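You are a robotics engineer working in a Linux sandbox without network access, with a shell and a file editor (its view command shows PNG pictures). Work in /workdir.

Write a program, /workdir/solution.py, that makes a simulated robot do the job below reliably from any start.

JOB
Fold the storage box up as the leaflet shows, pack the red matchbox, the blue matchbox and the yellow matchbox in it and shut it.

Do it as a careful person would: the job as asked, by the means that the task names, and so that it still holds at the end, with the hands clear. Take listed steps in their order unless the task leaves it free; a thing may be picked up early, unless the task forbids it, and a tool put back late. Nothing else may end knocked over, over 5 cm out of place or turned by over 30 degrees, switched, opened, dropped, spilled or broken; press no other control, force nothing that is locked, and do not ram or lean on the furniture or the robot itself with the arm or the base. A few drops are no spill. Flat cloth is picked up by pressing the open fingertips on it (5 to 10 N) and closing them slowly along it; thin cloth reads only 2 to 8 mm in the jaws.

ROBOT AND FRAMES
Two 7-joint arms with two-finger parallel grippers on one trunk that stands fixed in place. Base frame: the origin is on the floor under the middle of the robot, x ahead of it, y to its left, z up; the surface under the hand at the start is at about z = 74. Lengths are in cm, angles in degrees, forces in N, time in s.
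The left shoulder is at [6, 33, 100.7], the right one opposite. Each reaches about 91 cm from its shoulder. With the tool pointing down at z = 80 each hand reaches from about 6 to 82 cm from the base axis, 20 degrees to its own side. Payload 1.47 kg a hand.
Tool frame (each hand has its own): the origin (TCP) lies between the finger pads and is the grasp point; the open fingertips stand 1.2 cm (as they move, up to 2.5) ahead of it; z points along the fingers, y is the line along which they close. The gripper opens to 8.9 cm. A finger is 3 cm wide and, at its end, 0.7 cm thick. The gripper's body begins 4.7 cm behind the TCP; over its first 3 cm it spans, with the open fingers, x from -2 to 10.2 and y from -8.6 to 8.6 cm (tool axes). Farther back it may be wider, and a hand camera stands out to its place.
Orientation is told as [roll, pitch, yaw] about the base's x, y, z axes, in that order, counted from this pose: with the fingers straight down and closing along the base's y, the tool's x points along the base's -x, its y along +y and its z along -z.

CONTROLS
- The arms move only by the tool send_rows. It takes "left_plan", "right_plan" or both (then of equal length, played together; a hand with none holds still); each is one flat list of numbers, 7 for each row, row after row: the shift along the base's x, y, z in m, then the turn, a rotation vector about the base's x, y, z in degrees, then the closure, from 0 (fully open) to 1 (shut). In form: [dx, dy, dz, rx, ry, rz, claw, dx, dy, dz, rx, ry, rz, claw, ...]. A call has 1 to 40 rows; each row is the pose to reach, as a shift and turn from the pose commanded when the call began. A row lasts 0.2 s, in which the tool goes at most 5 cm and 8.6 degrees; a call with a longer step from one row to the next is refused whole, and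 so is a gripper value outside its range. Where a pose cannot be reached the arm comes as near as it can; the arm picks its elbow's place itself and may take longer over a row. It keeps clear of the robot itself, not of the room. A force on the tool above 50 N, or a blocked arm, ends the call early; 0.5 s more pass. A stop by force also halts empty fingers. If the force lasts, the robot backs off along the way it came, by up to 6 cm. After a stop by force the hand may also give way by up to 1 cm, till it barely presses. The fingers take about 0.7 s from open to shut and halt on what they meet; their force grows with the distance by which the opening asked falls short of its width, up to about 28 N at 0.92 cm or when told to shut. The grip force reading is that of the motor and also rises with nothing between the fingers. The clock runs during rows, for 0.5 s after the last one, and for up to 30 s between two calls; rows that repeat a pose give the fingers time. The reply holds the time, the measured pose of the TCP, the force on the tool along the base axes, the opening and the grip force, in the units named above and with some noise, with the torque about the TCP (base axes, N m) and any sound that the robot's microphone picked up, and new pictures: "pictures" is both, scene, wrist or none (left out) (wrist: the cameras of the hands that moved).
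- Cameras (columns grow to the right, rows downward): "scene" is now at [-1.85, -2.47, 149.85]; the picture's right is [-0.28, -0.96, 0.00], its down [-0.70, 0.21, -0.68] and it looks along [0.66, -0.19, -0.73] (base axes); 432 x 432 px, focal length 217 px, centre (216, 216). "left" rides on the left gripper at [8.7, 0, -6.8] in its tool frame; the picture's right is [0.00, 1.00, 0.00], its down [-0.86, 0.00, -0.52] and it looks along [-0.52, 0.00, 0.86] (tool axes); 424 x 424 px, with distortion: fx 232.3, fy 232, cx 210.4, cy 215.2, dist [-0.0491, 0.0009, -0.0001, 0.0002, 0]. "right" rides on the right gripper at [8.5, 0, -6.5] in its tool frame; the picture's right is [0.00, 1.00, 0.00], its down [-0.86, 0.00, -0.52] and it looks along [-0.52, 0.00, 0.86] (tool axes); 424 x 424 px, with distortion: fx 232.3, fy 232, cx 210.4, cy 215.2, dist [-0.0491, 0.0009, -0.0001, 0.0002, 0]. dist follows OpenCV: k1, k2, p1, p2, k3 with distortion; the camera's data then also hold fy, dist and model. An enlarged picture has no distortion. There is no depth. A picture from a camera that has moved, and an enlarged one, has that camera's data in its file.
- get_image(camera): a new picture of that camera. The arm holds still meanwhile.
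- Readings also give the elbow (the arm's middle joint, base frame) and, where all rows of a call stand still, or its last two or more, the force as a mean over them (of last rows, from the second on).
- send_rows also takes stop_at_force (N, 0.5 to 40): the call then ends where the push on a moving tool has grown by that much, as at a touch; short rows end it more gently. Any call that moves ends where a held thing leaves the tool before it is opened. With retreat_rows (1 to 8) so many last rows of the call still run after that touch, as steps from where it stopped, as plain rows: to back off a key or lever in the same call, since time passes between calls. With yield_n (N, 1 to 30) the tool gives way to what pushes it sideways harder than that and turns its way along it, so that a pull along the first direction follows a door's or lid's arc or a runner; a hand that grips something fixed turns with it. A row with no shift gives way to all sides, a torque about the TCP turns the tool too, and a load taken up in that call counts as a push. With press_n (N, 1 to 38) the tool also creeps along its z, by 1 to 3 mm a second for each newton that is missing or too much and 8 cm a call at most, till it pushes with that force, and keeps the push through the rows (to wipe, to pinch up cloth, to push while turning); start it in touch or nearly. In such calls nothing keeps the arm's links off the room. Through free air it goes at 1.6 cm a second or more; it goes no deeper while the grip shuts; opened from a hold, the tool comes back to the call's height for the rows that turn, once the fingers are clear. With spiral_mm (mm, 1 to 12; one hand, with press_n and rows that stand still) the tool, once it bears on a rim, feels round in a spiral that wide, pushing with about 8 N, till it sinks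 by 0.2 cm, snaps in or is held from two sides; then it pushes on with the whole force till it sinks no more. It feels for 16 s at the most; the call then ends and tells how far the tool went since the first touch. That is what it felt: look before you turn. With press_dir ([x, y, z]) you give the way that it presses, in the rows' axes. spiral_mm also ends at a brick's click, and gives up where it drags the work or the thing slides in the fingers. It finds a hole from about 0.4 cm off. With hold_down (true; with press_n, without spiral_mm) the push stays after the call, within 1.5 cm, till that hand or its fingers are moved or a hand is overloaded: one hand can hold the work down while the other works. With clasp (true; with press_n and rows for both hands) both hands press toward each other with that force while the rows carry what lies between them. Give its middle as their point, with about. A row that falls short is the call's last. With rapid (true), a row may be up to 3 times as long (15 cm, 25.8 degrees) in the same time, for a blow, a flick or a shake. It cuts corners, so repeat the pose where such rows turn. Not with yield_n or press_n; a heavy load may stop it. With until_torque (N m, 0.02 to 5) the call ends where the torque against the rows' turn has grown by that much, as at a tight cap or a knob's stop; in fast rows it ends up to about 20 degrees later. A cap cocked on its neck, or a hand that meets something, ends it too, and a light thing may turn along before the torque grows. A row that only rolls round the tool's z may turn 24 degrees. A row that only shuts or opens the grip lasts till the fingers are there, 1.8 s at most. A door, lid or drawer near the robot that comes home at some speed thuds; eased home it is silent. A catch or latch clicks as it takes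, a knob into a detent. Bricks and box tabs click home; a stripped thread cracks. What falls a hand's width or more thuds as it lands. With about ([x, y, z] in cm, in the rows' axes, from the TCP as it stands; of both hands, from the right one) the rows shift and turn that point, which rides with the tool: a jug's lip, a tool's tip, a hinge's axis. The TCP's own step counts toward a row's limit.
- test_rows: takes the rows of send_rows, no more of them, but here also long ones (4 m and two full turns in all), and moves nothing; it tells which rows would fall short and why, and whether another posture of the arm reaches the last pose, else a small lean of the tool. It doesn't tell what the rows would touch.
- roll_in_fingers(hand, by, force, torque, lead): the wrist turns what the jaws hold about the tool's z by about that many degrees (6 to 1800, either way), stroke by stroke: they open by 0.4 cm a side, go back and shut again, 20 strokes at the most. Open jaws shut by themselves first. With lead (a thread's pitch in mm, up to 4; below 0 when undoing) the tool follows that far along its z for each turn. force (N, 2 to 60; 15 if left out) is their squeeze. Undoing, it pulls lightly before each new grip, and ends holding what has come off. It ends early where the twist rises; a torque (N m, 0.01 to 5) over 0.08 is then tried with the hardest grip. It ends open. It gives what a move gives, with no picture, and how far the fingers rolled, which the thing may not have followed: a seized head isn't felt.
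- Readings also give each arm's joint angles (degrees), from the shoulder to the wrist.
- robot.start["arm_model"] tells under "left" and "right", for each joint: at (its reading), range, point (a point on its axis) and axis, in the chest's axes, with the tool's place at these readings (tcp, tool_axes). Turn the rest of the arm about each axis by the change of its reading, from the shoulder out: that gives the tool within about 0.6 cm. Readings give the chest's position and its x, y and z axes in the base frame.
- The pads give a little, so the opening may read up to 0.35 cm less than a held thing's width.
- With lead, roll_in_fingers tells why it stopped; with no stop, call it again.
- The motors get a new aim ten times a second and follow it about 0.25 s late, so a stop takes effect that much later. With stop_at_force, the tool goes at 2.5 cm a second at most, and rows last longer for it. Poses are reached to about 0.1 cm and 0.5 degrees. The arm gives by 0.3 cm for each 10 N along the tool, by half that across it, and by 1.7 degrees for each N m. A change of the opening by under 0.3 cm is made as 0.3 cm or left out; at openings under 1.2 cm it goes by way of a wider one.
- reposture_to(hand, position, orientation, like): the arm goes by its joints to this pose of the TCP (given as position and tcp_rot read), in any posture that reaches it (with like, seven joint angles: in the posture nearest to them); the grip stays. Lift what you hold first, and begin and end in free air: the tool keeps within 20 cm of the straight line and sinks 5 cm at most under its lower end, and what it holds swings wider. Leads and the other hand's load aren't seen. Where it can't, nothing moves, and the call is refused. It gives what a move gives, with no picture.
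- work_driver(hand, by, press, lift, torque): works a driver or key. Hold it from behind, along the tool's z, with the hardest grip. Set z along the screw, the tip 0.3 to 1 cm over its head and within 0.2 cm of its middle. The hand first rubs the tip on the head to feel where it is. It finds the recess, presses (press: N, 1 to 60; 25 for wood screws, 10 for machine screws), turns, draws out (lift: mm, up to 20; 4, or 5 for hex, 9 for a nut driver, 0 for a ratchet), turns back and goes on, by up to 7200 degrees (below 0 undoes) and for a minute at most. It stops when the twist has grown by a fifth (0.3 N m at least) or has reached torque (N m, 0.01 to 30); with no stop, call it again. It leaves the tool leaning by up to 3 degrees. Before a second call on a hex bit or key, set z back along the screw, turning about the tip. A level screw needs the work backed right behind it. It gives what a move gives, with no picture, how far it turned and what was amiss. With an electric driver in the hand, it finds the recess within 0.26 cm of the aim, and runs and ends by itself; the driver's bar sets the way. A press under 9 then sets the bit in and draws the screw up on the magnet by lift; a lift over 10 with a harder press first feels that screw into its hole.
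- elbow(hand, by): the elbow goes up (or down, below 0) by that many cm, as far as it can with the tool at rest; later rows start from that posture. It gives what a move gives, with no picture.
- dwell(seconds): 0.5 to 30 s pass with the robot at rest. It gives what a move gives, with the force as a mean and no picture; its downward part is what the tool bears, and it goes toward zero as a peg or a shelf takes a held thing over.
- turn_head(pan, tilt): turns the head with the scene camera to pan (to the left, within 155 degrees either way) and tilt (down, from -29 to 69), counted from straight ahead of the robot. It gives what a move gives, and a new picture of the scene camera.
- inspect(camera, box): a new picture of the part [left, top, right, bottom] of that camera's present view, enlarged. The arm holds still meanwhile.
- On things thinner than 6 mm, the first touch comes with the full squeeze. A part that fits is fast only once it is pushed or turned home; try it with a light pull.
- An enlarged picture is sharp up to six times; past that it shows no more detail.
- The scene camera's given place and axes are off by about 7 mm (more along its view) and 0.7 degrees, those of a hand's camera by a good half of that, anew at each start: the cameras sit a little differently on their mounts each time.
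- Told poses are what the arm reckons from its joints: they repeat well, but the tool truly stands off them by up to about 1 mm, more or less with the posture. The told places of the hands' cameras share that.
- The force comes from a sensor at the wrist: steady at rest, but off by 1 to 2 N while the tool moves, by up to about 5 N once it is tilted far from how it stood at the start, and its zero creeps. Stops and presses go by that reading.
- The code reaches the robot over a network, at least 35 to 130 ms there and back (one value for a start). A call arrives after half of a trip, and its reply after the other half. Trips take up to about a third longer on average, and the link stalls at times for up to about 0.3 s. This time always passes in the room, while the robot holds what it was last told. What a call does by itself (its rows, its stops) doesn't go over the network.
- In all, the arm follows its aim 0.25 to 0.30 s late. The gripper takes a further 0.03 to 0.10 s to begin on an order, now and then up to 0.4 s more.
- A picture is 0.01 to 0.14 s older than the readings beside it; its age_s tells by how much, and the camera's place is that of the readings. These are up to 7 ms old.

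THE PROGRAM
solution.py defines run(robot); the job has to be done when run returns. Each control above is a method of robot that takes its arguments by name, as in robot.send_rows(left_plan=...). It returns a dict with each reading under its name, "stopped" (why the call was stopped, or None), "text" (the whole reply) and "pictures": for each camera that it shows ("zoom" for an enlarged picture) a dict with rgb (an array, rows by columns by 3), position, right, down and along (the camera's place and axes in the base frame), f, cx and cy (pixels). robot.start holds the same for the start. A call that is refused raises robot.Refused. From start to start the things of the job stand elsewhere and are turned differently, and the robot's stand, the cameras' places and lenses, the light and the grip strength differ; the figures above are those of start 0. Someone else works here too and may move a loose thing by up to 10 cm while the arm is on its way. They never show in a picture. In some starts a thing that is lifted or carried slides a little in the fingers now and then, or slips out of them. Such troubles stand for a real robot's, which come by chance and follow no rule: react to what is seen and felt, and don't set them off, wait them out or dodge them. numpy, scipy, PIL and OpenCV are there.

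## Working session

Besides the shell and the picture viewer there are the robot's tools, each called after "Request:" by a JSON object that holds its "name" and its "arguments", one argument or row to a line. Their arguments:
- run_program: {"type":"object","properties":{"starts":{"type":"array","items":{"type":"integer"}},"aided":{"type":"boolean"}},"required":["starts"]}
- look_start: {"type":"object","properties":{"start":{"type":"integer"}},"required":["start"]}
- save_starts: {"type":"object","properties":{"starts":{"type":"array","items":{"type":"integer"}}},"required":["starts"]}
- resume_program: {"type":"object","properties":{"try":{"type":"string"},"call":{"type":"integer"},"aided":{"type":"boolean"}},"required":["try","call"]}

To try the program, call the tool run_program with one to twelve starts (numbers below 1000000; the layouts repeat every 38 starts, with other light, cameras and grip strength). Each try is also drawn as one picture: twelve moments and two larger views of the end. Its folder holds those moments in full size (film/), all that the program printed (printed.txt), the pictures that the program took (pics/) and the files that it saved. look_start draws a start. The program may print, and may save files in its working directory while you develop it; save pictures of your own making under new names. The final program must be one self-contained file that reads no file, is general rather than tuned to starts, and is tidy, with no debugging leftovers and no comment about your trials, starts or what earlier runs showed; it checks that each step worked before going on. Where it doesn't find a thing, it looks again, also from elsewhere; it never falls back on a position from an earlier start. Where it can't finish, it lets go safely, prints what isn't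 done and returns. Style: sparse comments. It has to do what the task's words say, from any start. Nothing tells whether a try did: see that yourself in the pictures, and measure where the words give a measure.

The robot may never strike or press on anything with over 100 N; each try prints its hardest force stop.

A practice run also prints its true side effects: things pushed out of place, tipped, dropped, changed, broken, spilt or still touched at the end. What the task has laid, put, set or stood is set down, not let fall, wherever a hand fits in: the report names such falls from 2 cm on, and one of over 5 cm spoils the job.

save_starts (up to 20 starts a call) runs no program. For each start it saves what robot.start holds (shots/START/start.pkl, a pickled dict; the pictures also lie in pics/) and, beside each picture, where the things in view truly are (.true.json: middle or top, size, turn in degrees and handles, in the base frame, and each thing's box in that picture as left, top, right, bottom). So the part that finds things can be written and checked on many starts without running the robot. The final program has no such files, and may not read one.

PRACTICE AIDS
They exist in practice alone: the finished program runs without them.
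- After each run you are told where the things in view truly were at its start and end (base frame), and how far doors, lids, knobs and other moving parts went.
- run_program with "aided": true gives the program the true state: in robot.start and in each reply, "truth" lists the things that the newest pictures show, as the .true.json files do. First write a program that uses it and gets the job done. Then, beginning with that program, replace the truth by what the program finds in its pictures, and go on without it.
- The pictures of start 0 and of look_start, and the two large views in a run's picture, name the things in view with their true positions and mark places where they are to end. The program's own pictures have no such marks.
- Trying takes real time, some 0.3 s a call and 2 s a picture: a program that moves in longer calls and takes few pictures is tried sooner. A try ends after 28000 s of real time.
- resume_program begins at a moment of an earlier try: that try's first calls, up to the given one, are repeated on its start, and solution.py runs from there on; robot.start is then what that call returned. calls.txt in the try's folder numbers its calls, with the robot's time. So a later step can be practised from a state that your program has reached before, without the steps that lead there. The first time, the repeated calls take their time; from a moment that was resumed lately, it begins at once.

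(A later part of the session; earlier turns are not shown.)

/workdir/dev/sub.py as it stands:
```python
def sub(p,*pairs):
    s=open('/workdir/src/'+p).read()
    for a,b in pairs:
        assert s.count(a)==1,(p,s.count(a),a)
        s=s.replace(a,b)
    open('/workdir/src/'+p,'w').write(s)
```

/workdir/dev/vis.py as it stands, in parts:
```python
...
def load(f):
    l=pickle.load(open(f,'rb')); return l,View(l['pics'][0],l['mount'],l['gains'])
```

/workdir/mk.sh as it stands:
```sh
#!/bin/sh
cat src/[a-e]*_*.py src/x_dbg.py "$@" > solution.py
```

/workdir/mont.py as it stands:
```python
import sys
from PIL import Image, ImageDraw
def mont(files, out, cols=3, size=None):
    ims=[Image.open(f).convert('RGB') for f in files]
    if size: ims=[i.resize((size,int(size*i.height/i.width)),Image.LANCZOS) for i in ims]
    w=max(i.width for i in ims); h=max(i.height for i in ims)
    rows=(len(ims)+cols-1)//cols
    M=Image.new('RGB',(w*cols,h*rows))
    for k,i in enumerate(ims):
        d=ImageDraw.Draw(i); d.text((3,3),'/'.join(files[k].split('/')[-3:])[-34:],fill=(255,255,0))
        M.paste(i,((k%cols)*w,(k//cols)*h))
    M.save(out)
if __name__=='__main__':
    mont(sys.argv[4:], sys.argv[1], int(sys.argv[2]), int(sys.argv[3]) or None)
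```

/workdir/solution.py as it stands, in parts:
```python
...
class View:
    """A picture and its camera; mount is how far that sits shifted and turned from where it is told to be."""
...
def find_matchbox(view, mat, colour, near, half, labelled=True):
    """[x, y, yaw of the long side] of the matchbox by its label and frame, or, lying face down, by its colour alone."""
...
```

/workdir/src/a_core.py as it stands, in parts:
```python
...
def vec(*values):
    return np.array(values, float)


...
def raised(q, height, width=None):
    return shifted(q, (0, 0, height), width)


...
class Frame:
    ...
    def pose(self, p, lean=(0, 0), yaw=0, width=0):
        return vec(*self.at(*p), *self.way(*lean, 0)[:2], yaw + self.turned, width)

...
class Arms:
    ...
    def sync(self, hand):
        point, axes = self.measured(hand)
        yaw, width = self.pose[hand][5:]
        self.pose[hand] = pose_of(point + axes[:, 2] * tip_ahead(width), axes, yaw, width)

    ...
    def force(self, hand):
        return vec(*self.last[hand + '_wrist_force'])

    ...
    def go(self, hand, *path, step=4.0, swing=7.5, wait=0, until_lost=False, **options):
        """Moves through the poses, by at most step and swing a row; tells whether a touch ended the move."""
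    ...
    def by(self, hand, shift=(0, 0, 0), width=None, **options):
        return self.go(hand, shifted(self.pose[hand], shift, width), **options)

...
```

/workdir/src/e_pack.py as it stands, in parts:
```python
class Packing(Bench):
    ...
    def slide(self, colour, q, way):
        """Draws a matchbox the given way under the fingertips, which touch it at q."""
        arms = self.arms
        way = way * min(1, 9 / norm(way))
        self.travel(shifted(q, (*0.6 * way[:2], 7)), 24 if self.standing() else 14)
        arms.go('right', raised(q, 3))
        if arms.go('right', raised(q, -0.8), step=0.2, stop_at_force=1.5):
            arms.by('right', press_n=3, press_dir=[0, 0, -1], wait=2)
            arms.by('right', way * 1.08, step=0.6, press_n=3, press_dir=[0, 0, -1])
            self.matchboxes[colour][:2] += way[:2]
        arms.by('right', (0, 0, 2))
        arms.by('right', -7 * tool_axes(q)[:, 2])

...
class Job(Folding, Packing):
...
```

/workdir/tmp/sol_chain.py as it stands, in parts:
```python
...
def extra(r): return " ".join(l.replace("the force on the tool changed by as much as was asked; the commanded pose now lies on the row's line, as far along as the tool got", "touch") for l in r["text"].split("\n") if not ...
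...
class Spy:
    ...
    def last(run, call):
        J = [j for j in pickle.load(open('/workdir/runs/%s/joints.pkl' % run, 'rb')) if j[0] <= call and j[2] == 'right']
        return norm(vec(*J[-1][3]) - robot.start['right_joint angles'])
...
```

View /workdir/tmp/end93.png

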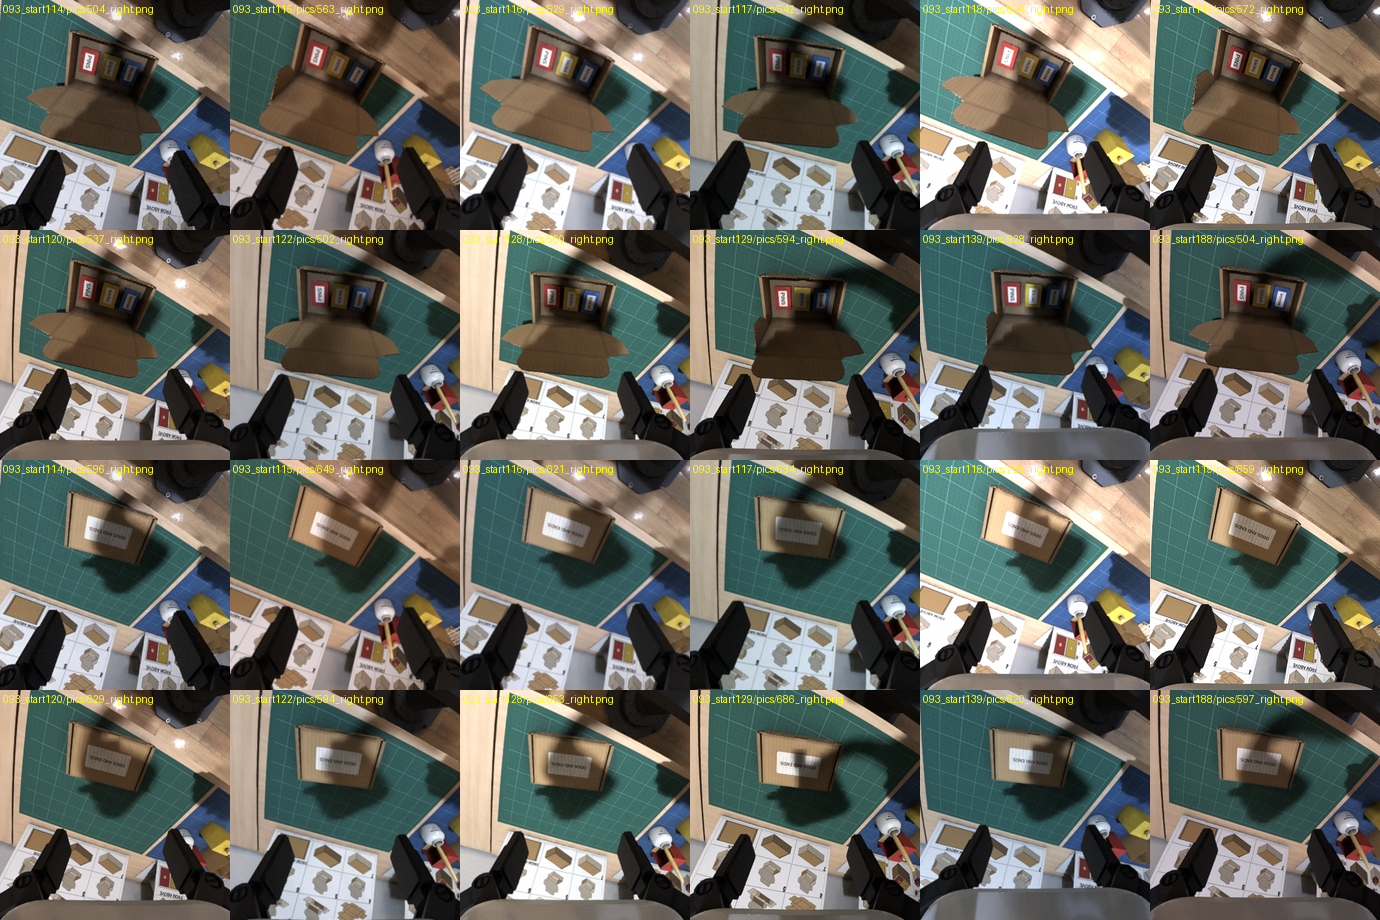

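```bash
cd /workdir; python - <<'E'
import glob,json,pickle,numpy as np,sys
from PIL import Image
import solution as S
from types import SimpleNamespace
for s,rng in ((118,None),(129,None)):
    calls=[l.split() for l in open('runs/093_start%d/calls.txt'%s) if 'get_image' in l]
    fs=sorted(glob.glob('runs/093_start%d/pics/*_right.png'%s))[1:]
    assert len(fs)==len(calls)
    if s==118:
        mat=SimpleNamespace(edge=47,back=86,left=-4.7,right=-55)
        for c,f in zip(calls,fs):
            if int(c[0])>270: break
            p=json.load(open(f[:-4]+'.json')); p['rgb']=np.array(Image.open(f).convert('RGB'))
            v=S.View(p)
            print(c[0],f[-13:-10],np.round(p['position']),*[(k[0],None if m is None else np.round(m,1).tolist()) for k in ('red','yellow') for m in [S.find_matchbox(v,mat,k,(75,-12),18)]])
    else:
        print([(c[0],f[-13:-10]) for c,f in zip(calls,fs)])
E
```

```text
4 005 [ 54. -29. 119.] ('r', [77.7, -0.1, 7.5]) ('y', None)
6 008 [ 73. -20. 108.] ('r', None) ('y', None)
8 010 [ 65. -24. 112.] ('r', [77.4, -0.3, 7.5]) ('y', [82.9, -7.2, 117.0])
13 016 [ 71. -55.  88.] ('r', None) ('y', None)
23 029 [ 75. -63.  88.] ('r', None) ('y', None)
25 031 [ 57. -28. 107.] ('r', None) ('y', None)
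36 046 [ 51. -28. 107.] ('r', None) ('y', None)
45 058 [ 48. -29. 107.] ('r', None) ('y', None)
47 061 [ 65. -16. 105.] ('r', [77.9, 0.2, 7.5]) ('y', None)
56 072 [ 63. -18. 106.] ('r', [77.8, 0.1, 9.0]) ('y', [82.1, -11.5, 172.5])
58 075 [ 66. -19. 106.] ('r', [77.9, 0.1, 7.5]) ('y', [82.2, -11.6, -4.5])
65 083 [ 66. -19. 106.] ('r', [77.9, 0.1, 7.5]) ('y', [76.2, -6.4, 4.5])
67 085 [ 63. -15. 106.] ('r', [77.8, 0.2, 9.0]) ('y', [76.2, -6.3, 6.0])
76 097 [ 61. -16. 107.] ('r', [77.8, 0.2, 7.5]) ('y', [75.5, -6.8, 4.5])
78 099 [ 63. -14. 106.] ('r', [77.8, 0.2, 7.5]) ('y', [75.6, -6.7, 4.5])
87 110 [ 61. -16. 107.] ('r', [77.8, 0.2, 7.5]) ('y', [74.8, -7.0, 4.5])
89 112 [ 62. -15. 106.] ('r', [77.8, 0.2, 7.5]) ('y', [74.8, -7.0, 4.5])
98 123 [ 61. -16. 107.] ('r', [77.8, 0.2, 7.5]) ('y', [73.5, -7.8, 3.0])
100 125 [ 62. -15. 107.] ('r', [77.8, 0.2, 7.5]) ('y', [73.5, -7.8, 3.0])
109 136 [ 61. -16. 107.] ('r', [77.8, 0.2, 7.5]) ('y', [73.2, -7.9, 3.0])
111 138 [ 62. -15. 106.] ('r', [77.8, 0.2, 7.5]) ('y', [73.2, -7.9, 3.0])
120 149 [ 61. -16. 107.] ('r', [77.8, 0.2, 7.5]) ('y', [72.8, -8.2, 3.0])
123 152 [ 73. -17.  88.] ('r', None) ('y', [72.6, -8.7, 3.0])
133 163 [ 58. -72.  88.] ('r', None) ('y', None)
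135 165 [ 63. -10. 106.] ('r', [77.8, 0.2, 7.5]) ('y', None)
144 176 [ 61. -14. 107.] ('r', [77.7, 0.0, 7.5]) ('y', None)
146 178 [ 63. -10. 106.] ('r', [77.6, 0.0, 7.5]) ('y', None)
155 188 [ 61. -15. 107.] ('r', [77.5, -0.1, 7.5]) ('y', None)
157 190 [ 62. -10. 106.] ('r', [77.6, -0.1, 7.5]) ('y', None)
166 200 [ 61. -15. 107.] ('r', [77.2, -0.3, 7.5]) ('y', None)
168 203 [ 62. -10. 106.] ('r', [77.3, -0.2, 7.5]) ('y', None)
177 213 [ 62. -15. 107.] ('r', [77.2, -0.4, 7.5]) ('y', None)
179 215 [ 62. -10. 106.] ('r', [77.2, -0.3, 7.5]) ('y', None)
188 225 [ 62. -15. 107.] ('r', [76.9, -0.6, 7.5]) ('y', None)
190 227 [ 62. -11. 106.] ('r', [76.9, -0.5, 7.5]) ('y', None)
199 237 [ 61. -15. 107.] ('r', [76.4, -1.2, 7.5]) ('y', None)
201 239 [ 62. -11. 106.] ('r', [76.4, -1.2, 7.5]) ('y', None)
210 249 [ 61. -16. 107.] ('r', [75.6, -2.5, 7.5]) ('y', None)
212 251 [ 63. -11. 106.] ('r', [75.7, -2.5, 7.5]) ('y', None)
221 261 [ 61. -16. 107.] ('r', [75.2, -3.2, 6.0]) ('y', None)
223 263 [ 62. -12. 106.] ('r', [75.2, -3.2, 7.5]) ('y', None)
232 273 [ 61. -16. 107.] ('r', [74.0, -5.1, 6.0]) ('y', None)
234 275 [ 62. -13. 106.] ('r', [74.0, -5.0, 7.5]) ('y', None)
243 285 [ 61. -16. 107.] ('r', [72.4, -6.7, 7.5]) ('y', None)
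245 287 [ 61. -14. 107.] ('r', [72.4, -6.7, 7.5]) ('y', None)
254 297 [ 61. -16. 107.] ('r', [71.2, -8.4, 7.5]) ('y', None)
257 300 [ 72. -17.  88.] ('r', [71.1, -8.9, 6.0]) ('y', None)
267 311 [ 50. -72.  88.] ('r', None) ('y', None)
269 313 [ 47. -29. 107.] ('r', None) ('y', None)
[('4', '005'), ('6', '008'), ('8', '010'), ('13', '016'), ('23', '029'), ('26', '033'), ('36', '046'), ('38', '049'), ('49', '063'), ('51', '066'), ('60', '079'), ('65', '084'), ('75', '096'), ('77', '099'), ('89', '113'), ('113', '142'), ('129', '160'), ('170', '207'), ('195', '235'), ('222', '264'), ('242', '286'), ('262', '307'), ('296', '343'), ('315', '363'), ('337', '387'), ('359', '410'), ('379', '431'), ('419', '473'), ('451', '506'), ('458', '513'), ('473', '529'), ('480', '536'), ('495', '551'), ('502', '559'), ('517', '574'), ('536', '594'), ('552', '610'), ('576', '635'), ('595', '655'), ('625', '686')]
```

```bash
cd /workdir; python mont.py tmp/s129.png 4 340 runs/093_start129/pics/{307,343,363,387,410,431,635,655}_right.png; python - <<E
L=[l.split() for l in open('runs/093_start129/calls.txt')]
for a,b in ((262,296),(296,315),(315,337),(337,359),(359,379)):
    print([(L[i][0],round(float(L[i][1])-float(L[i-1][1]),1)) if L[i][3]=='send_rows' else (L[i][0],L[i][3][:4]) for i in range(a,b)])
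E
sed -n 135,146p runs/093_start118/calls.txt | tr '\n' '|'
cat > src/t6.py <<'E'
def run(robot):
    job = Job(robot); arms = job.arms
    for h, yaw in (('left', 0), ('right', 225)):
        arms.pose[h][5:] = yaw, 0; arms.sync(h)
    def show(t):
        m = [x for x in arms.last.get('truth', []) if x['name'] == 'red matchbox']
        print(t, arms.pose['right'], arms.force('right'), m and m[0]['centre'], extra(arms.last)[-60:])
    show('above'); q = raised(arms.pose['right'], -3); bias = arms.force('right')[2]
    way = vec(-4.5, -6, 0)
    for press in (3, 3 + bias, 5 + bias):
        arms.go('right', raised(q, 3)); show('up')
        print(arms.go('right', raised(q, -0.8), step=0.2, stop_at_force=1.5)); show('touch')
        arms.by('right', press_n=press, press_dir=[0, 0, -1], wait=2); show('press %.1f' % press)
        arms.by('right', way * 0.4, step=0.6, press_n=press, press_dir=[0, 0, -1]); show('slid')
        arms.by('right', (0, 0, 2))
        m = [x for x in robot.get_image(camera='right')['truth'] if x['name'] == 'red matchbox']
        print('now', m and m[0]['centre'])
        if m: q[:2] += vec(*m[0]['centre'][:2]) - globals().get('old', vec(78.1, -0.3)); globals()['old'] = vec(*m[0]['centre'][:2])
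E
./mk.sh src/t6.py
```

```text
[('263', 3.7), ('264', 0.8), ('265', 0.8), ('266', 0.8), ('267', 0.8), ('268', 4.6), ('269', 2.4), ('270', 1.8), ('271', 1.3), ('272', 2.5), ('273', 0.8), ('274', 0.9), ('275', 0.8), ('276', 0.8), ('277', 0.8), ('278', 1.4), ('279', 3.3), ('280', 0.8), ('281', 0.8), ('282', 0.9), ('283', 0.8), ('284', 0.8), ('285', 1.4), ('286', 4.6), ('287', 4.0), ('288', 1.2), ('289', 'repo'), ('290', 1.2), ('291', 1.0), ('292', 1.2), ('293', 'repo'), ('294', 1.4), ('295', 4.1), ('296', 'get_')]
[('297', 3.4), ('298', 0.8), ('299', 0.8), ('300', 1.2), ('301', 'repo'), ('302', 1.2), ('303', 3.7), ('304', 2.5), ('305', 1.8), ('306', 1.4), ('307', 1.4), ('308', 1.0), ('309', 2.7), ('310', 2.1), ('311', 'repo'), ('312', 1.2), ('313', 0.8), ('314', 2.2), ('315', 'get_')]
[('316', 3.1), ('317', 0.8), ('318', 0.8), ('319', 0.8), ('320', 1.2), ('321', 'repo'), ('322', 1.2), ('323', 2.2), ('324', 2.4), ('325', 2.6), ('326', 1.2), ('327', 2.1), ('328', 1.8), ('329', 1.1), ('330', 5.6), ('331', 2.0), ('332', 2.2), ('333', 1.1), ('334', 1.9), ('335', 1.4), ('336', 2.2), ('337', 'get_')]
[('338', 3.8), ('339', 0.8), ('340', 1.2), ('341', 'repo'), ('342', 1.4), ('343', 0.8), ('344', 3.0), ('345', 2.3), ('346', 2.4), ('347', 1.8), ('348', 1.2), ('349', 3.0), ('350', 2.6), ('351', 1.0), ('352', 5.7), ('353', 2.8), ('354', 1.4), ('355', 1.0), ('356', 2.4), ('357', 1.9), ('358', 3.2), ('359', 'get_')]
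[('360', 3.7), ('361', 0.8), ('362', 0.8), ('363', 0.8), ('364', 3.0), ('365', 2.3), ('366', 2.4), ('367', 1.8), ('368', 1.0), ('369', 3.2), ('370', 1.8), ('371', 1.0), ('372', 5.6), ('373', 3.0), ('374', 1.4), ('375', 1.0), ('376', 2.7), ('377', 2.0), ('378', 3.2), ('379', 'get_')]
135 260.3 s get_image|136 265.2 s send_rows|137 267.1 s send_rows|138 271.3 s send_rows|139 272.4 s send_rows|140 276.4 s send_rows|141 277.4 s send_rows|142 278.4 s send_rows|143 283.8 s send_rows|144 283.9 s get_image|145 285.3 s send_rows|146 285.4 s get_image|
```

View /workdir/tmp/s129.png

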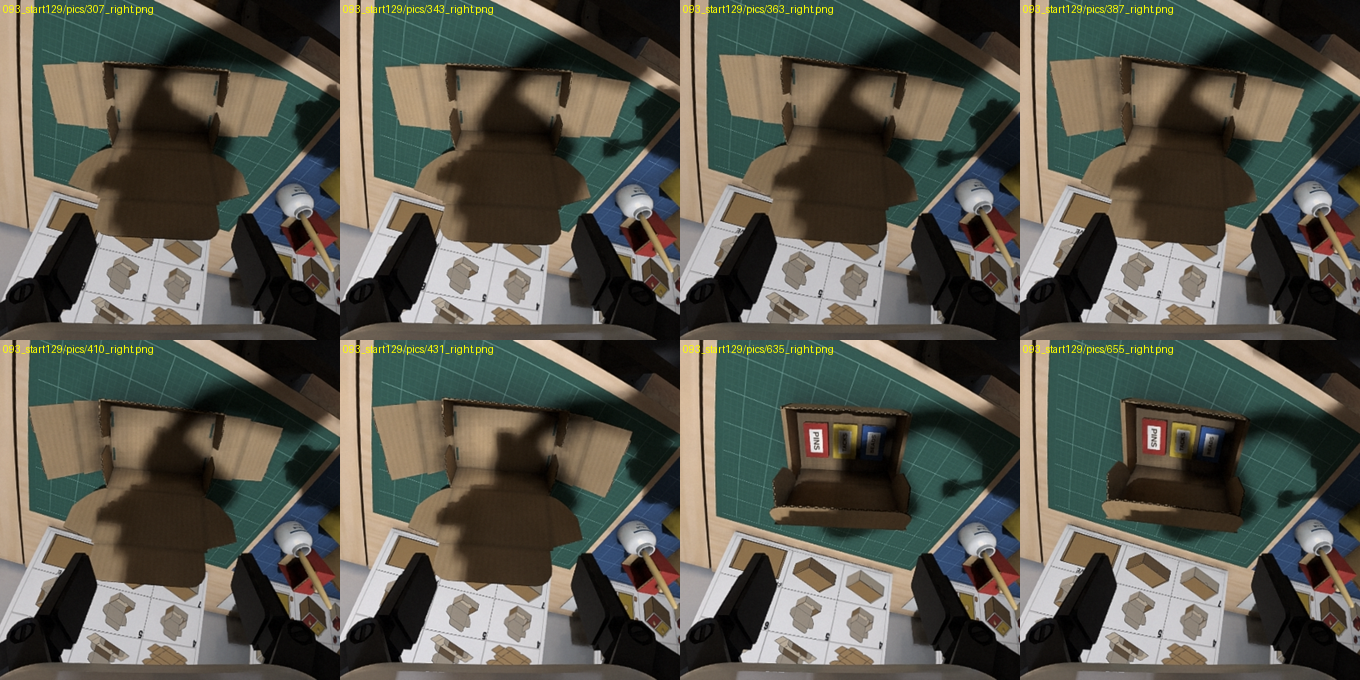

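Request:
{"name": "resume_program", "arguments": {
  "try": "093_start118",
  "call": 137,
  "aided": true
}}

```text
start 118: the program ran to its end; ended at 294 s after 18 calls; force stops 0; side effects: none; picture: runs/094_start118/film.png
truly, at the start (base frame, cm): storage box middle [63.0, -24.2, 74.1], turned -58.0 degrees; red matchbox middle [78.1, -0.3, 74.8], turned 7.0 degrees; storage box inside top [63.3, -24.0, 74.2], turned -58.0 degrees; blue matchbox middle [66.3, -48.7, 74.8], turned 126.0 degrees; yellow matchbox middle [83.6, -7.4, 75.0], turned -58.0 degrees; yellow little drawer middle [61.0, 10.5, 79.2], turned 0.0 degrees; short paste brush middle [69.4, 1.5, 83.6], turned -90.0 degrees; storage box left inner wall middle [53.9, -9.7, 74.1], turned to 0.0 degrees (shut 90.0, open 0.0); glue pot middle [68.5, 1.5, 77.3], turned -90.0 degrees; storage box left wall top middle [55.4, -12.1, 74.1], turned to 0.0 degrees (shut 90.0, open 0.0); storage box left outer wall middle [57.0, -14.6, 74.1], turned to 0.0 degrees (shut 90.0, open 0.0); storage box left back ear middle [64.0, -11.0, 74.1], turned to 0.0 degrees (shut 90.0, open 0.0); red little drawer middle [74.5, 10.0, 79.2], turned -86.0 degrees; storage box left front ear middle [50.6, -19.3, 74.1], turned to -0.0 degrees (shut 90.0, open 0.0); storage box left lid wing middle [71.5, -7.4, 74.1], turned to 0.0 degrees (shut 90.0, open 0.0); storage box front wall middle [56.2, -28.5, 74.1], turned to 0.0 degrees (shut 90.0, open 0.0)
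truly, at the end (base frame, cm): storage box middle [54.3, -29.1, 74.1], turned -90.0 degrees; red matchbox middle [74.4, -5.3, 74.8], turned 7.0 degrees; storage box inside top [54.7, -29.1, 74.2], turned -90.0 degrees; yellow matchbox middle [57.8, -62.9, 74.8], turned 0.0 degrees; short paste brush middle [69.4, 1.5, 83.6], turned -90.0 degrees; glue pot middle [68.5, 1.5, 77.3], turned -90.0 degrees; storage box left lid wing middle [70.5, -19.5, 74.1], turned to 0.5 degrees (shut 90.0, open 0.0); red little drawer middle [74.5, 10.0, 79.2], turned -86.0 degrees; storage box left back ear middle [62.2, -18.5, 74.1], turned to 0.7 degrees (shut 90.0, open 0.0); storage box left inner wall middle [54.4, -12.0, 74.1], turned to 0.0 degrees (shut 90.0, open 0.0); yellow little drawer middle [61.0, 10.5, 79.2], turned 0.0 degrees; storage box left wall top middle [54.4, -14.8, 74.1], turned to 0.0 degrees (shut 90.0, open 0.0); storage box tuck flap middle [77.9, -29.3, 74.1], turned to 0.0 degrees (shut 90.0, open 0.0); storage box lid middle [70.3, -29.2, 74.1], turned to 0.0 degrees (shut 90.0, open 0.0); storage box left outer wall middle [54.4, -17.8, 74.1], turned to 0.0 degrees (shut 90.0, open 0.0); storage box back wall middle [62.3, -29.1, 74.1], turned to 0.0 degrees (shut 90.0, open 0.0)
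truly, parts that move: storage box left inner wall turns from 90 (shut) to 0 (open) degrees: 0 at the start, 0 to 0 on the way, 0 at the end; storage box left wall top turns from 90 (shut) to 0 (open) degrees: 0 at the start, 0 to 0 on the way, 0 at the end; storage box left outer wall turns from 90 (shut) to 0 (open) degrees: 0 at the start, 0 to 0.1 on the way, 0 at the end; storage box left back ear turns from 90 (shut) to 0 (open) degrees: 0 at the start, 0 to 0.7 on the way, 0.7 at the end; storage box left front ear turns from 90 (shut) to 0 (open) degrees: -0 at the start, -0 to 0.3 on the way, 0.3 at the end; storage box left lid wing turns from 90 (shut) to 0 (open) degrees: 0 at the start, 0 to 0.5 on the way, 0.5 at the end; storage box front wall turns from 90 (shut) to 0 (open) degrees: 0 at the start, 0 to 0.3 on the way, 0.3 at the end; storage box right front ear turns from 90 (shut) to 0 (open) degrees: -0 at the start, -0 to -0 on the way, 0 at the end
above [ 79.48   0.16  79.26 -15.7  -35.8  180.22   0.  ] [1.  0.2 2.7] [78.1, -0.3, 74.8] 
up [ 79.48   0.16  79.26 -15.7  -35.8  180.22   0.  ] [1.2 0.2 2.8] [78.1, -0.3, 74.8] 
True
touch [ 79.48   0.15  76.39 -15.76 -35.77 180.12   0.  ] [0.8 0.  3.1] [78.1, -0.3, 74.8] stopped in row 17 (right hand): touch
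press 3.0 [ 79.47   0.17  76.4  -15.7  -35.8  180.22   0.  ] [1.  0.1 2.6] [78.1, -0.3, 74.8] 
slid [ 77.66  -2.25  76.43 -15.85 -35.77 180.15   0.  ] [1. 0. 3.] [77.9, -0.5, 74.8] 
now [77.9, -0.5, 74.8]
up [ 79.24   0.07  79.42 -15.61 -35.9  180.2    0.  ] [0.9 0.4 2.8] [77.9, -0.5, 74.8] 
True
touch [ 79.27  -0.06  76.38 -15.76 -35.77 180.12   0.  ] [1.1 0.3 3.3] [77.9, -0.6, 74.8] stopped in row 17 (right hand): touch
press 5.7 [ 79.37  -0.04  76.38 -15.76 -35.87 180.13   0.  ] [-0.2 -0.3  6. ] [78.0, -0.6, 74.8] 
slid [ 77.59  -2.45  76.4  -15.99 -35.94 180.12   0.  ] [2.1 1.1 5.3] [76.2, -3.0, 74.8] 
now [76.2, -3.0, 74.8]
up [ 77.58  -2.54  79.26 -15.7  -35.8  180.22   0.  ] [0.6 0.  2.3] [76.2, -3.0, 74.8] 
True
touch [ 77.67  -2.57  76.4  -15.7  -35.8  180.22   0.  ] [ 0.8 -0.2  3.3] [76.2, -3.0, 74.8] stopped in row 17 (right hand): touch
press 7.7 [ 77.65  -2.54  76.39 -15.76 -35.97 180.15   0.  ] [-1.  -1.1  8.1] [76.2, -3.0, 74.8] 
slid [ 76.02  -4.81  76.4  -16.07 -36.04 180.16   0.  ] [1.9 0.7 7.5] [74.5, -5.3, 74.8] 
now [74.4, -5.3, 74.8]
```

```bash
cd /workdir/dev; cat > ed.py <<'E'
from sub import sub
sub('e_pack.py', ("""        if arms.go('right', raised(q, -0.8), step=0.2, stop_at_force=1.5):
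            arms.by('right', press_n=3, press_dir=[0, 0, -1], wait=2)
            arms.by('right', way * 1.08, step=0.6, press_n=3, press_dir=[0, 0, -1])
""", """        force = 3 + max(float(arms.force('right')[2]), 0)  # the sensor of a tilted hand reads a force in free air
        if arms.go('right', raised(q, -0.8), step=0.2, stop_at_force=1.5):
            arms.by('right', press_n=force, press_dir=[0, 0, -1], wait=2)
            arms.by('right', way * 1.08, step=0.6, press_n=force, press_dir=[0, 0, -1])
"""))
E
python ed.py; cd ..; cat src/[a-e]*_*.py > solution.py; cp solution.py dev/final_095.py; diff dev/final_093.py solution.py; python -c "import solution"
```

```text
1092a1093
>         force = 3 + max(float(arms.force('right')[2]), 0)  # the sensor of a tilted hand reads a force in free air
1094,1095c1095,1096
<             arms.by('right', press_n=3, press_dir=[0, 0, -1], wait=2)
<             arms.by('right', way * 1.08, step=0.6, press_n=3, press_dir=[0, 0, -1])
---
>             arms.by('right', press_n=force, press_dir=[0, 0, -1], wait=2)
>             arms.by('right', way * 1.08, step=0.6, press_n=force, press_dir=[0, 0, -1])
```

Request:
{"name": "run_program", "arguments": {
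  "starts": [156,121,123,124,125,126,127,130,131,132,133,167]
}}

```text
start 156: the program ran to its end; ended at 1225 s after 643 calls; force stops 0; side effects: none; picture: runs/095_start156/film.png
truly, at the start (base frame, cm): storage box middle [63.0, -24.2, 74.1], turned -58.0 degrees; red matchbox middle [78.1, -0.3, 74.8], turned 7.0 degrees; storage box inside top [63.3, -24.0, 74.2], turned -58.0 degrees; blue matchbox middle [66.3, -48.7, 74.8], turned 126.0 degrees; yellow matchbox middle [83.6, -7.4, 75.0], turned -58.0 degrees; yellow little drawer middle [61.0, 10.5, 79.2], turned 0.0 degrees; short paste brush middle [69.4, 1.5, 83.6], turned -90.0 degrees; storage box left inner wall middle [53.9, -9.7, 74.1], turned to 0.0 degrees (shut 90.0, open 0.0); storage box front wall middle [56.2, -28.5, 74.1], turned to 0.0 degrees (shut 90.0, open 0.0); glue pot middle [68.5, 1.5, 77.3], turned -90.0 degrees; storage box left wall top middle [55.4, -12.1, 74.1], turned to 0.0 degrees (shut 90.0, open 0.0); storage box left front ear middle [50.6, -19.3, 74.1], turned to -0.0 degrees (shut 90.0, open 0.0); storage box right front ear middle [61.9, -37.4, 74.1], turned to -0.0 degrees (shut 90.0, open 0.0); storage box left outer wall middle [57.0, -14.6, 74.1], turned to 0.0 degrees (shut 90.0, open 0.0); red little drawer middle [74.5, 10.0, 79.2], turned -86.0 degrees; storage box left back ear middle [64.0, -11.0, 74.1], turned to 0.0 degrees (shut 90.0, open 0.0)
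truly, at the end (base frame, cm): storage box middle [53.9, -25.9, 74.1], turned -84.0 degrees; red matchbox middle [54.3, -30.4, 75.0], turned 6.0 degrees; storage box inside top [54.3, -25.8, 74.2], turned -84.0 degrees; yellow matchbox middle [53.7, -25.8, 75.0], turned 7.0 degrees; storage box right wall top middle [54.9, -34.2, 79.5], turned to 89.0 degrees (shut 90.0, open 0.0); storage box left wall top middle [53.0, -17.5, 79.5], turned to 88.3 degrees (shut 90.0, open 0.0); storage box left front ear middle [50.0, -17.9, 76.6], turned to 89.5 degrees (shut 90.0, open 0.0); storage box right outer wall middle [54.9, -34.4, 76.8], turned to 89.5 degrees (shut 90.0, open 0.0); storage box left outer wall middle [53.0, -17.3, 76.8], turned to 89.5 degrees (shut 90.0, open 0.0); storage box right lid wing middle [54.7, -33.5, 77.3], turned to 92.0 degrees (shut 90.0, open 0.0); storage box right inner wall middle [54.8, -33.9, 76.9], turned to 90.2 degrees (shut 90.0, open 0.0); storage box left lid wing middle [53.0, -18.2, 77.3], turned to 90.4 degrees (shut 90.0, open 0.0); storage box left inner wall middle [53.0, -17.8, 76.9], turned to 91.0 degrees (shut 90.0, open 0.0); storage box right back ear middle [57.8, -33.8, 76.6], turned to 89.5 degrees (shut 90.0, open 0.0); storage box left back ear middle [56.0, -17.2, 76.6], turned to 89.5 degrees (shut 90.0, open 0.0); yellow little drawer middle [61.0, 10.5, 79.2], turned 0.0 degrees
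truly, parts that move: storage box left inner wall turns from 90 (shut) to 0 (open) degrees: 0 at the start, 0 to 106.4 on the way, 91 at the end; storage box front wall turns from 90 (shut) to 0 (open) degrees: 0 at the start, 0 to 140 on the way, 89.8 at the end; storage box left wall top turns from 90 (shut) to 0 (open) degrees: 0 at the start, -0.3 to 102.5 on the way, 88.3 at the end; storage box left front ear turns from 90 (shut) to 0 (open) degrees: -0 at the start, -4.7 to 162.8 on the way, 89.5 at the end; storage box right front ear turns from 90 (shut) to 0 (open) degrees: -0 at the start, -4.7 to 161.7 on the way, 89.5 at the end; storage box left outer wall turns from 90 (shut) to 0 (open) degrees: 0 at the start, -0.4 to 90.5 on the way, 89.5 at the end; storage box left back ear turns from 90 (shut) to 0 (open) degrees: 0 at the start, -3.9 to 158 on the way, 89.5 at the end; storage box right outer wall turns from 90 (shut) to 0 (open) degrees: -0 at the start, -0 to 90.4 on the way, 89.5 at the end
The box is folded, packed and shut.

start 121: the program ran to its end; ended at 1133 s after 599 calls; force stops 0; side effects: none; picture: runs/095_start121/film.png
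truly, at the start (base frame, cm): storage box middle [56.7, -29.9, 74.1], turned -109.0 degrees; red matchbox middle [70.3, -6.8, 74.8], turned -3.0 degrees; storage box inside top [57.0, -30.0, 74.2], turned -109.0 degrees; blue matchbox middle [62.5, -48.7, 74.8], turned -129.0 degrees; yellow matchbox middle [77.1, 2.9, 74.8], turned 45.0 degrees; storage box right inner wall middle [51.2, -46.1, 74.1], turned to 0.0 degrees (shut 90.0, open 0.0); storage box right wall top middle [52.1, -43.4, 74.1], turned to 0.0 degrees (shut 90.0, open 0.0); storage box right front ear middle [45.8, -37.5, 74.1], turned to -0.0 degrees (shut 90.0, open 0.0); storage box right outer wall middle [53.0, -40.6, 74.1], turned to -0.0 degrees (shut 90.0, open 0.0); short paste brush middle [64.4, 6.5, 83.6], turned -90.0 degrees; storage box right back ear middle [60.7, -42.5, 74.1], turned to 0.0 degrees (shut 90.0, open 0.0); yellow little drawer middle [56.0, 15.5, 79.2], turned 0.0 degrees; storage box front wall middle [49.1, -27.3, 74.1], turned to 0.0 degrees (shut 90.0, open 0.0); glue pot middle [63.5, 6.5, 77.3], turned -90.0 degrees; storage box back wall middle [64.3, -32.5, 74.1], turned to -0.0 degrees (shut 90.0, open 0.0); storage box right lid wing middle [68.8, -44.3, 74.1], turned to 0.0 degrees (shut 90.0, open 0.0)
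truly, at the end (base frame, cm): storage box middle [49.3, -27.9, 74.1], turned -83.0 degrees; red matchbox middle [49.9, -32.7, 75.0], turned 11.0 degrees; storage box inside top [49.7, -27.8, 74.2], turned -83.0 degrees; blue matchbox middle [48.8, -23.1, 75.0], turned -177.0 degrees; yellow matchbox middle [48.8, -28.0, 75.0], turned 7.0 degrees; storage box left wall top middle [48.3, -19.5, 79.5], turned to 89.2 degrees (shut 90.0, open 0.0); storage box right wall top middle [50.3, -36.2, 79.5], turned to 89.1 degrees (shut 90.0, open 0.0); storage box left front ear middle [45.3, -19.9, 76.7], turned to 89.5 degrees (shut 90.0, open 0.0); storage box right front ear middle [47.3, -36.5, 76.7], turned to 89.5 degrees (shut 90.0, open 0.0); storage box left outer wall middle [48.3, -19.3, 76.8], turned to 89.5 degrees (shut 90.0, open 0.0); storage box right outer wall middle [50.3, -36.4, 76.8], turned to 89.5 degrees (shut 90.0, open 0.0); storage box left lid wing middle [48.3, -20.1, 77.3], turned to 88.9 degrees (shut 90.0, open 0.0); storage box left inner wall middle [48.3, -19.8, 76.9], turned to 90.0 degrees (shut 90.0, open 0.0); storage box right lid wing middle [50.2, -35.5, 77.3], turned to 91.4 degrees (shut 90.0, open 0.0); storage box left back ear middle [51.2, -19.2, 76.6], turned to 89.5 degrees (shut 90.0, open 0.0); storage box right back ear middle [53.3, -35.8, 76.6], turned to 89.5 degrees (shut 90.0, open 0.0)
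truly, parts that move: storage box right inner wall turns from 90 (shut) to 0 (open) degrees: 0 at the start, 0 to 94.3 on the way, 90.2 at the end; storage box right wall top turns from 90 (shut) to 0 (open) degrees: 0 at the start, 0 to 103.6 on the way, 89.1 at the end; storage box right front ear turns from 90 (shut) to 0 (open) degrees: -0 at the start, -4.5 to 160.3 on the way, 89.5 at the end; storage box right outer wall turns from 90 (shut) to 0 (open) degrees: -0 at the start, -0 to 90.4 on the way, 89.5 at the end; storage box right back ear turns from 90 (shut) to 0 (open) degrees: 0 at the start, -3.7 to 165.1 on the way, 89.5 at the end; storage box front wall turns from 90 (shut) to 0 (open) degrees: 0 at the start, 0 to 139.9 on the way, 89.7 at the end; storage box back wall turns from 90 (shut) to 0 (open) degrees: -0 at the start, -0 to 91.2 on the way, 90.8 at the end; storage box right lid wing turns from 90 (shut) to 0 (open) degrees: 0 at the start, -13.2 to 154.2 on the way, 91.4 at the end
The box is folded, packed and shut.

start 123: the program ran to its end; ended at 1049 s after 530 calls; force stops 0; side effects: none; picture: runs/095_start123/film.png
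truly, at the start (base frame, cm): storage box middle [54.0, -32.8, 74.1], turned -82.0 degrees; red matchbox middle [63.3, -12.8, 74.8], turned -19.0 degrees; storage box inside top [54.4, -32.7, 74.2], turned -82.0 degrees; blue matchbox middle [69.8, -46.4, 74.8], turned 160.0 degrees; yellow matchbox middle [73.8, -6.7, 74.8], turned -81.0 degrees; short paste brush middle [64.4, 1.5, 83.6], turned -90.0 degrees; storage box right front ear middle [47.7, -44.5, 74.1], turned to -0.0 degrees (shut 90.0, open 0.0); yellow little drawer middle [56.0, 10.5, 79.2], turned 0.0 degrees; storage box front wall middle [46.0, -33.9, 74.1], turned to 0.0 degrees (shut 90.0, open 0.0); storage box right outer wall middle [55.6, -43.9, 74.1], turned to -0.0 degrees (shut 90.0, open 0.0); storage box right wall top middle [56.0, -46.8, 74.1], turned to 0.0 degrees (shut 90.0, open 0.0); storage box right inner wall middle [56.5, -49.7, 74.1], turned to 0.0 degrees (shut 90.0, open 0.0); glue pot middle [63.5, 1.5, 77.3], turned -90.0 degrees; storage box left inner wall middle [51.5, -15.8, 74.1], turned to 0.0 degrees (shut 90.0, open 0.0); storage box left wall top middle [51.9, -18.7, 74.1], turned to 0.0 degrees (shut 90.0, open 0.0); storage box right back ear middle [63.3, -42.2, 74.1], turned to 0.0 degrees (shut 90.0, open 0.0)
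truly, at the end (base frame, cm): storage box middle [48.5, -28.4, 74.1], turned -83.0 degrees; red matchbox middle [49.0, -33.8, 75.0], turned 9.0 degrees; storage box inside top [48.8, -28.4, 74.2], turned -83.0 degrees; blue matchbox middle [47.6, -23.7, 75.0], turned -173.0 degrees; yellow matchbox middle [48.3, -28.7, 75.0], turned 7.0 degrees; storage box right wall top middle [49.5, -36.7, 79.5], turned to 88.9 degrees (shut 90.0, open 0.0); storage box left wall top middle [47.4, -20.1, 79.5], turned to 88.3 degrees (shut 90.0, open 0.0); storage box left front ear middle [44.4, -20.5, 76.7], turned to 89.5 degrees (shut 90.0, open 0.0); storage box right outer wall middle [49.6, -36.9, 76.8], turned to 89.5 degrees (shut 90.0, open 0.0); storage box left outer wall middle [47.3, -19.9, 76.8], turned to 89.5 degrees (shut 90.0, open 0.0); storage box right lid wing middle [49.4, -36.1, 77.3], turned to 89.0 degrees (shut 90.0, open 0.0); storage box left lid wing middle [47.4, -20.8, 77.3], turned to 91.1 degrees (shut 90.0, open 0.0); storage box left inner wall middle [47.4, -20.4, 76.9], turned to 90.9 degrees (shut 90.0, open 0.0); storage box right back ear middle [52.5, -36.3, 76.6], turned to 89.5 degrees (shut 90.0, open 0.0); storage box left back ear middle [50.3, -19.7, 76.6], turned to 89.5 degrees (shut 90.0, open 0.0); yellow little drawer middle [56.0, 10.5, 79.2], turned 0.0 degrees
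truly, parts that move: storage box right front ear turns from 90 (shut) to 0 (open) degrees: -0 at the start, -6.5 to 158.2 on the way, 89.5 at the end; storage box front wall turns from 90 (shut) to 0 (open) degrees: 0 at the start, 0 to 140.9 on the way, 89.7 at the end; storage box right outer wall turns from 90 (shut) to 0 (open) degrees: -0 at the start, -0 to 90.4 on the way, 89.5 at the end; storage box right wall top turns from 90 (shut) to 0 (open) degrees: 0 at the start, 0 to 103.6 on the way, 88.9 at the end; storage box right inner wall turns from 90 (shut) to 0 (open) degrees: 0 at the start, 0 to 96.4 on the way, 90.3 at the end; storage box left inner wall turns from 90 (shut) to 0 (open) degrees: 0 at the start, 0 to 104.7 on the way, 90.9 at the end; storage box left wall top turns from 90 (shut) to 0 (open) degrees: 0 at the start, -0.3 to 102.7 on the way, 88.3 at the end; storage box right back ear turns from 90 (shut) to 0 (open) degrees: 0 at the start, -4.2 to 162.6 on the way, 89.5 at the end
The box is folded, packed and shut.

start 124: the program ran to its end; ended at 1379 s after 735 calls; force stops 0; side effects: none; picture: runs/095_start124/film.png
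truly, at the start (base frame, cm): storage box middle [50.8, -26.6, 74.1], turned -113.0 degrees; red matchbox middle [67.0, -3.8, 74.8], turned -176.0 degrees; storage box inside top [51.2, -26.8, 74.2], turned -113.0 degrees; blue matchbox middle [70.0, -40.6, 75.0], turned 6.0 degrees; yellow matchbox middle [70.1, 6.7, 74.8], turned 55.0 degrees; short paste brush middle [59.4, 6.5, 83.6], turned -90.0 degrees; storage box right wall top middle [45.2, -39.7, 74.1], turned to -0.0 degrees (shut 90.0, open 0.0); storage box right outer wall middle [46.3, -37.0, 74.1], turned to 0.0 degrees (shut 90.0, open 0.0); storage box right inner wall middle [44.0, -42.3, 74.1], turned to -0.0 degrees (shut 90.0, open 0.0); storage box right back ear middle [53.8, -39.5, 74.1], turned to 0.0 degrees (shut 90.0, open 0.0); storage box right front ear middle [39.4, -33.3, 74.1], turned to -0.0 degrees (shut 90.0, open 0.0); yellow little drawer middle [51.0, 15.5, 79.2], turned 0.0 degrees; storage box back wall middle [58.2, -29.8, 74.1], turned to -0.0 degrees (shut 90.0, open 0.0); glue pot middle [58.5, 6.5, 77.3], turned -90.0 degrees; storage box right lid wing middle [61.8, -42.0, 74.1], turned to 0.0 degrees (shut 90.0, open 0.0); storage box front wall middle [43.5, -23.4, 74.1], turned to 0.0 degrees (shut 90.0, open 0.0)
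truly, at the end (base frame, cm): storage box middle [43.9, -30.0, 74.1], turned -81.0 degrees; red matchbox middle [48.4, -66.3, 74.8], turned -180.0 degrees; storage box inside top [44.3, -29.9, 74.2], turned -81.0 degrees; blue matchbox middle [46.9, -50.6, 74.8], turned 0.0 degrees; yellow matchbox middle [40.7, -66.6, 74.8], turned 0.0 degrees; storage box left lid wing middle [47.8, -19.5, 84.9], turned to -0.7 degrees (shut 90.0, open 0.0); storage box left wall top middle [42.6, -21.7, 79.5], turned to 88.5 degrees (shut 90.0, open 0.0); storage box left front ear middle [39.6, -22.2, 76.7], turned to 89.5 degrees (shut 90.0, open 0.0); storage box left outer wall middle [42.6, -21.5, 76.8], turned to 89.5 degrees (shut 90.0, open 0.0); storage box left inner wall middle [42.7, -22.0, 76.9], turned to 90.7 degrees (shut 90.0, open 0.0); storage box left back ear middle [45.7, -21.2, 76.7], turned to 89.5 degrees (shut 90.0, open 0.0); storage box tuck flap middle [49.3, -29.1, 92.4], turned to 0.3 degrees (shut 90.0, open 0.0); storage box right lid wing middle [50.7, -38.8, 84.9], turned to 3.6 degrees (shut 90.0, open 0.0); storage box lid middle [49.3, -29.1, 84.7], turned to 1.0 degrees (shut 90.0, open 0.0); storage box front wall middle [38.6, -30.8, 76.8], turned to 89.7 degrees (shut 90.0, open 0.0); short paste brush middle [59.4, 6.5, 83.6], turned -90.0 degrees
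truly, parts that move: storage box right wall top turns from 90 (shut) to 0 (open) degrees: -0 at the start, -0 to 103.7 on the way, 89 at the end; storage box right outer wall turns from 90 (shut) to 0 (open) degrees: 0 at the start, 0 to 90.4 on the way, 89.5 at the end; storage box right inner wall turns from 90 (shut) to 0 (open) degrees: -0 at the start, -0 to 105 on the way, 90.8 at the end; storage box right back ear turns from 90 (shut) to 0 (open) degrees: 0 at the start, -3.8 to 161.2 on the way, 89.5 at the end; storage box right front ear turns from 90 (shut) to 0 (open) degrees: -0 at the start, -6.8 to 162.3 on the way, 89.5 at the end; storage box back wall turns from 90 (shut) to 0 (open) degrees: -0 at the start, -0 to 90.1 on the way, 89.1 at the end; storage box right lid wing turns from 90 (shut) to 0 (open) degrees: 0 at the start, -2.7 to 9.5 on the way, 3.6 at the end; storage box front wall turns from 90 (shut) to 0 (open) degrees: 0 at the start, 0 to 141.1 on the way, 89.7 at the end
Letting go because the blue matchbox could not be gripped.
Letting go because the blue matchbox could not be gripped.
Not done: pack the blue matchbox, pack the red matchbox, pack the yellow matchbox, fold the right wing, fold the tuck, fold the left wing, shut the lid.

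start 125: the program ran to its end; ended at 1142 s after 582 calls; force stops 0; side effects: none; picture: runs/095_start125/film.png
truly, at the start (base frame, cm): storage box middle [52.6, -29.1, 74.1], turned -83.0 degrees; red matchbox middle [71.1, -8.3, 74.8], turned 139.0 degrees; storage box inside top [53.0, -29.0, 74.2], turned -83.0 degrees; blue matchbox middle [70.5, -45.6, 74.8], turned -31.0 degrees; yellow matchbox middle [81.2, 2.9, 74.8], turned 9.0 degrees; short paste brush middle [59.4, 6.5, 83.6], turned -90.0 degrees; glue pot middle [58.5, 6.5, 77.3], turned -90.0 degrees; yellow little drawer middle [51.0, 15.5, 79.2], turned 0.0 degrees; red little drawer middle [64.5, 15.0, 79.2], turned -86.0 degrees; storage box left inner wall middle [50.4, -12.1, 74.1], turned to 0.0 degrees (shut 90.0, open 0.0); storage box front wall middle [44.7, -30.1, 74.1], turned to 0.0 degrees (shut 90.0, open 0.0); storage box left wall top middle [50.8, -15.0, 74.1], turned to 0.0 degrees (shut 90.0, open 0.0); storage box right front ear middle [46.2, -40.7, 74.1], turned to -0.0 degrees (shut 90.0, open 0.0); storage box left front ear middle [43.5, -19.5, 74.1], turned to -0.0 degrees (shut 90.0, open 0.0); storage box left outer wall middle [51.2, -17.9, 74.1], turned to -0.0 degrees (shut 90.0, open 0.0); storage box right outer wall middle [54.1, -40.3, 74.1], turned to -0.0 degrees (shut 90.0, open 0.0)
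truly, at the end (base frame, cm): storage box middle [43.5, -30.1, 74.1], turned -78.0 degrees; red matchbox middle [44.3, -34.6, 75.0], turned -168.0 degrees; storage box inside top [43.8, -30.0, 74.2], turned -78.0 degrees; blue matchbox middle [42.5, -25.6, 75.0], turned 10.0 degrees; yellow matchbox middle [43.3, -30.1, 75.0], turned 12.0 degrees; storage box left wall top middle [41.8, -21.9, 79.5], turned to 87.7 degrees (shut 90.0, open 0.0); storage box right wall top middle [45.1, -38.3, 79.5], turned to 88.6 degrees (shut 90.0, open 0.0); storage box left front ear middle [38.8, -22.5, 76.7], turned to 89.5 degrees (shut 90.0, open 0.0); storage box left outer wall middle [41.7, -21.7, 76.8], turned to 89.5 degrees (shut 90.0, open 0.0); storage box right outer wall middle [45.2, -38.5, 76.8], turned to 89.5 degrees (shut 90.0, open 0.0); storage box right lid wing middle [45.0, -37.7, 77.3], turned to 88.9 degrees (shut 90.0, open 0.0); storage box left lid wing middle [41.9, -22.6, 77.3], turned to 91.0 degrees (shut 90.0, open 0.0); storage box left inner wall middle [41.8, -22.2, 76.9], turned to 91.5 degrees (shut 90.0, open 0.0); storage box right back ear middle [48.1, -37.7, 76.6], turned to 89.5 degrees (shut 90.0, open 0.0); storage box left back ear middle [44.7, -21.3, 76.6], turned to 89.5 degrees (shut 90.0, open 0.0); storage box lid middle [43.5, -30.1, 79.3], turned to 91.5 degrees (shut 90.0, open 0.0)
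truly, parts that move: storage box left inner wall turns from 90 (shut) to 0 (open) degrees: 0 at the start, 0 to 96.3 on the way, 91.5 at the end; storage box front wall turns from 90 (shut) to 0 (open) degrees: 0 at the start, 0 to 137.9 on the way, 89.7 at the end; storage box left wall top turns from 90 (shut) to 0 (open) degrees: 0 at the start, -0.3 to 101.5 on the way, 87.7 at the end; storage box right front ear turns from 90 (shut) to 0 (open) degrees: -0 at the start, -1.3 to 162.2 on the way, 89.5 at the end; storage box left front ear turns from 90 (shut) to 0 (open) degrees: -0 at the start, -1.3 to 165.2 on the way, 89.5 at the end; storage box left outer wall turns from 90 (shut) to 0 (open) degrees: -0 at the start, -0 to 90.5 on the way, 89.5 at the end; storage box right outer wall turns from 90 (shut) to 0 (open) degrees: -0 at the start, -0 to 89.6 on the way, 89.5 at the end; storage box right wall top turns from 90 (shut) to 0 (open) degrees: 0 at the start, 0 to 101.1 on the way, 88.6 at the end
The box is folded, packed and shut.

start 126: the program ran to its end; ended at 1236 s after 631 calls; force stops 0; side effects: none; picture: runs/095_start126/film.png
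truly, at the start (base frame, cm): storage box middle [61.6, -31.0, 74.1], turned -59.0 degrees; red matchbox middle [83.1, 0.9, 74.8], turned -63.0 degrees; storage box inside top [61.9, -30.8, 74.2], turned -59.0 degrees; blue matchbox middle [81.0, -47.5, 74.8], turned -180.0 degrees; yellow matchbox middle [62.0, -1.3, 74.8], turned 162.0 degrees; short paste brush middle [69.4, 6.5, 83.6], turned -90.0 degrees; storage box front wall middle [54.7, -35.2, 74.1], turned to 0.0 degrees (shut 90.0, open 0.0); storage box left front ear middle [49.3, -25.9, 74.1], turned to -0.0 degrees (shut 90.0, open 0.0); yellow little drawer middle [61.0, 15.5, 79.2], turned 0.0 degrees; storage box left inner wall middle [52.8, -16.4, 74.1], turned to 0.0 degrees (shut 90.0, open 0.0); storage box right front ear middle [60.3, -44.2, 74.1], turned to -0.0 degrees (shut 90.0, open 0.0); storage box left wall top middle [54.3, -18.8, 74.1], turned to 0.0 degrees (shut 90.0, open 0.0); storage box left outer wall middle [55.8, -21.3, 74.1], turned to -0.0 degrees (shut 90.0, open 0.0); glue pot middle [68.5, 6.5, 77.3], turned -90.0 degrees; storage box left back ear middle [62.8, -17.8, 74.1], turned to 0.0 degrees (shut 90.0, open 0.0); storage box right outer wall middle [67.4, -40.7, 74.1], turned to -0.0 degrees (shut 90.0, open 0.0)
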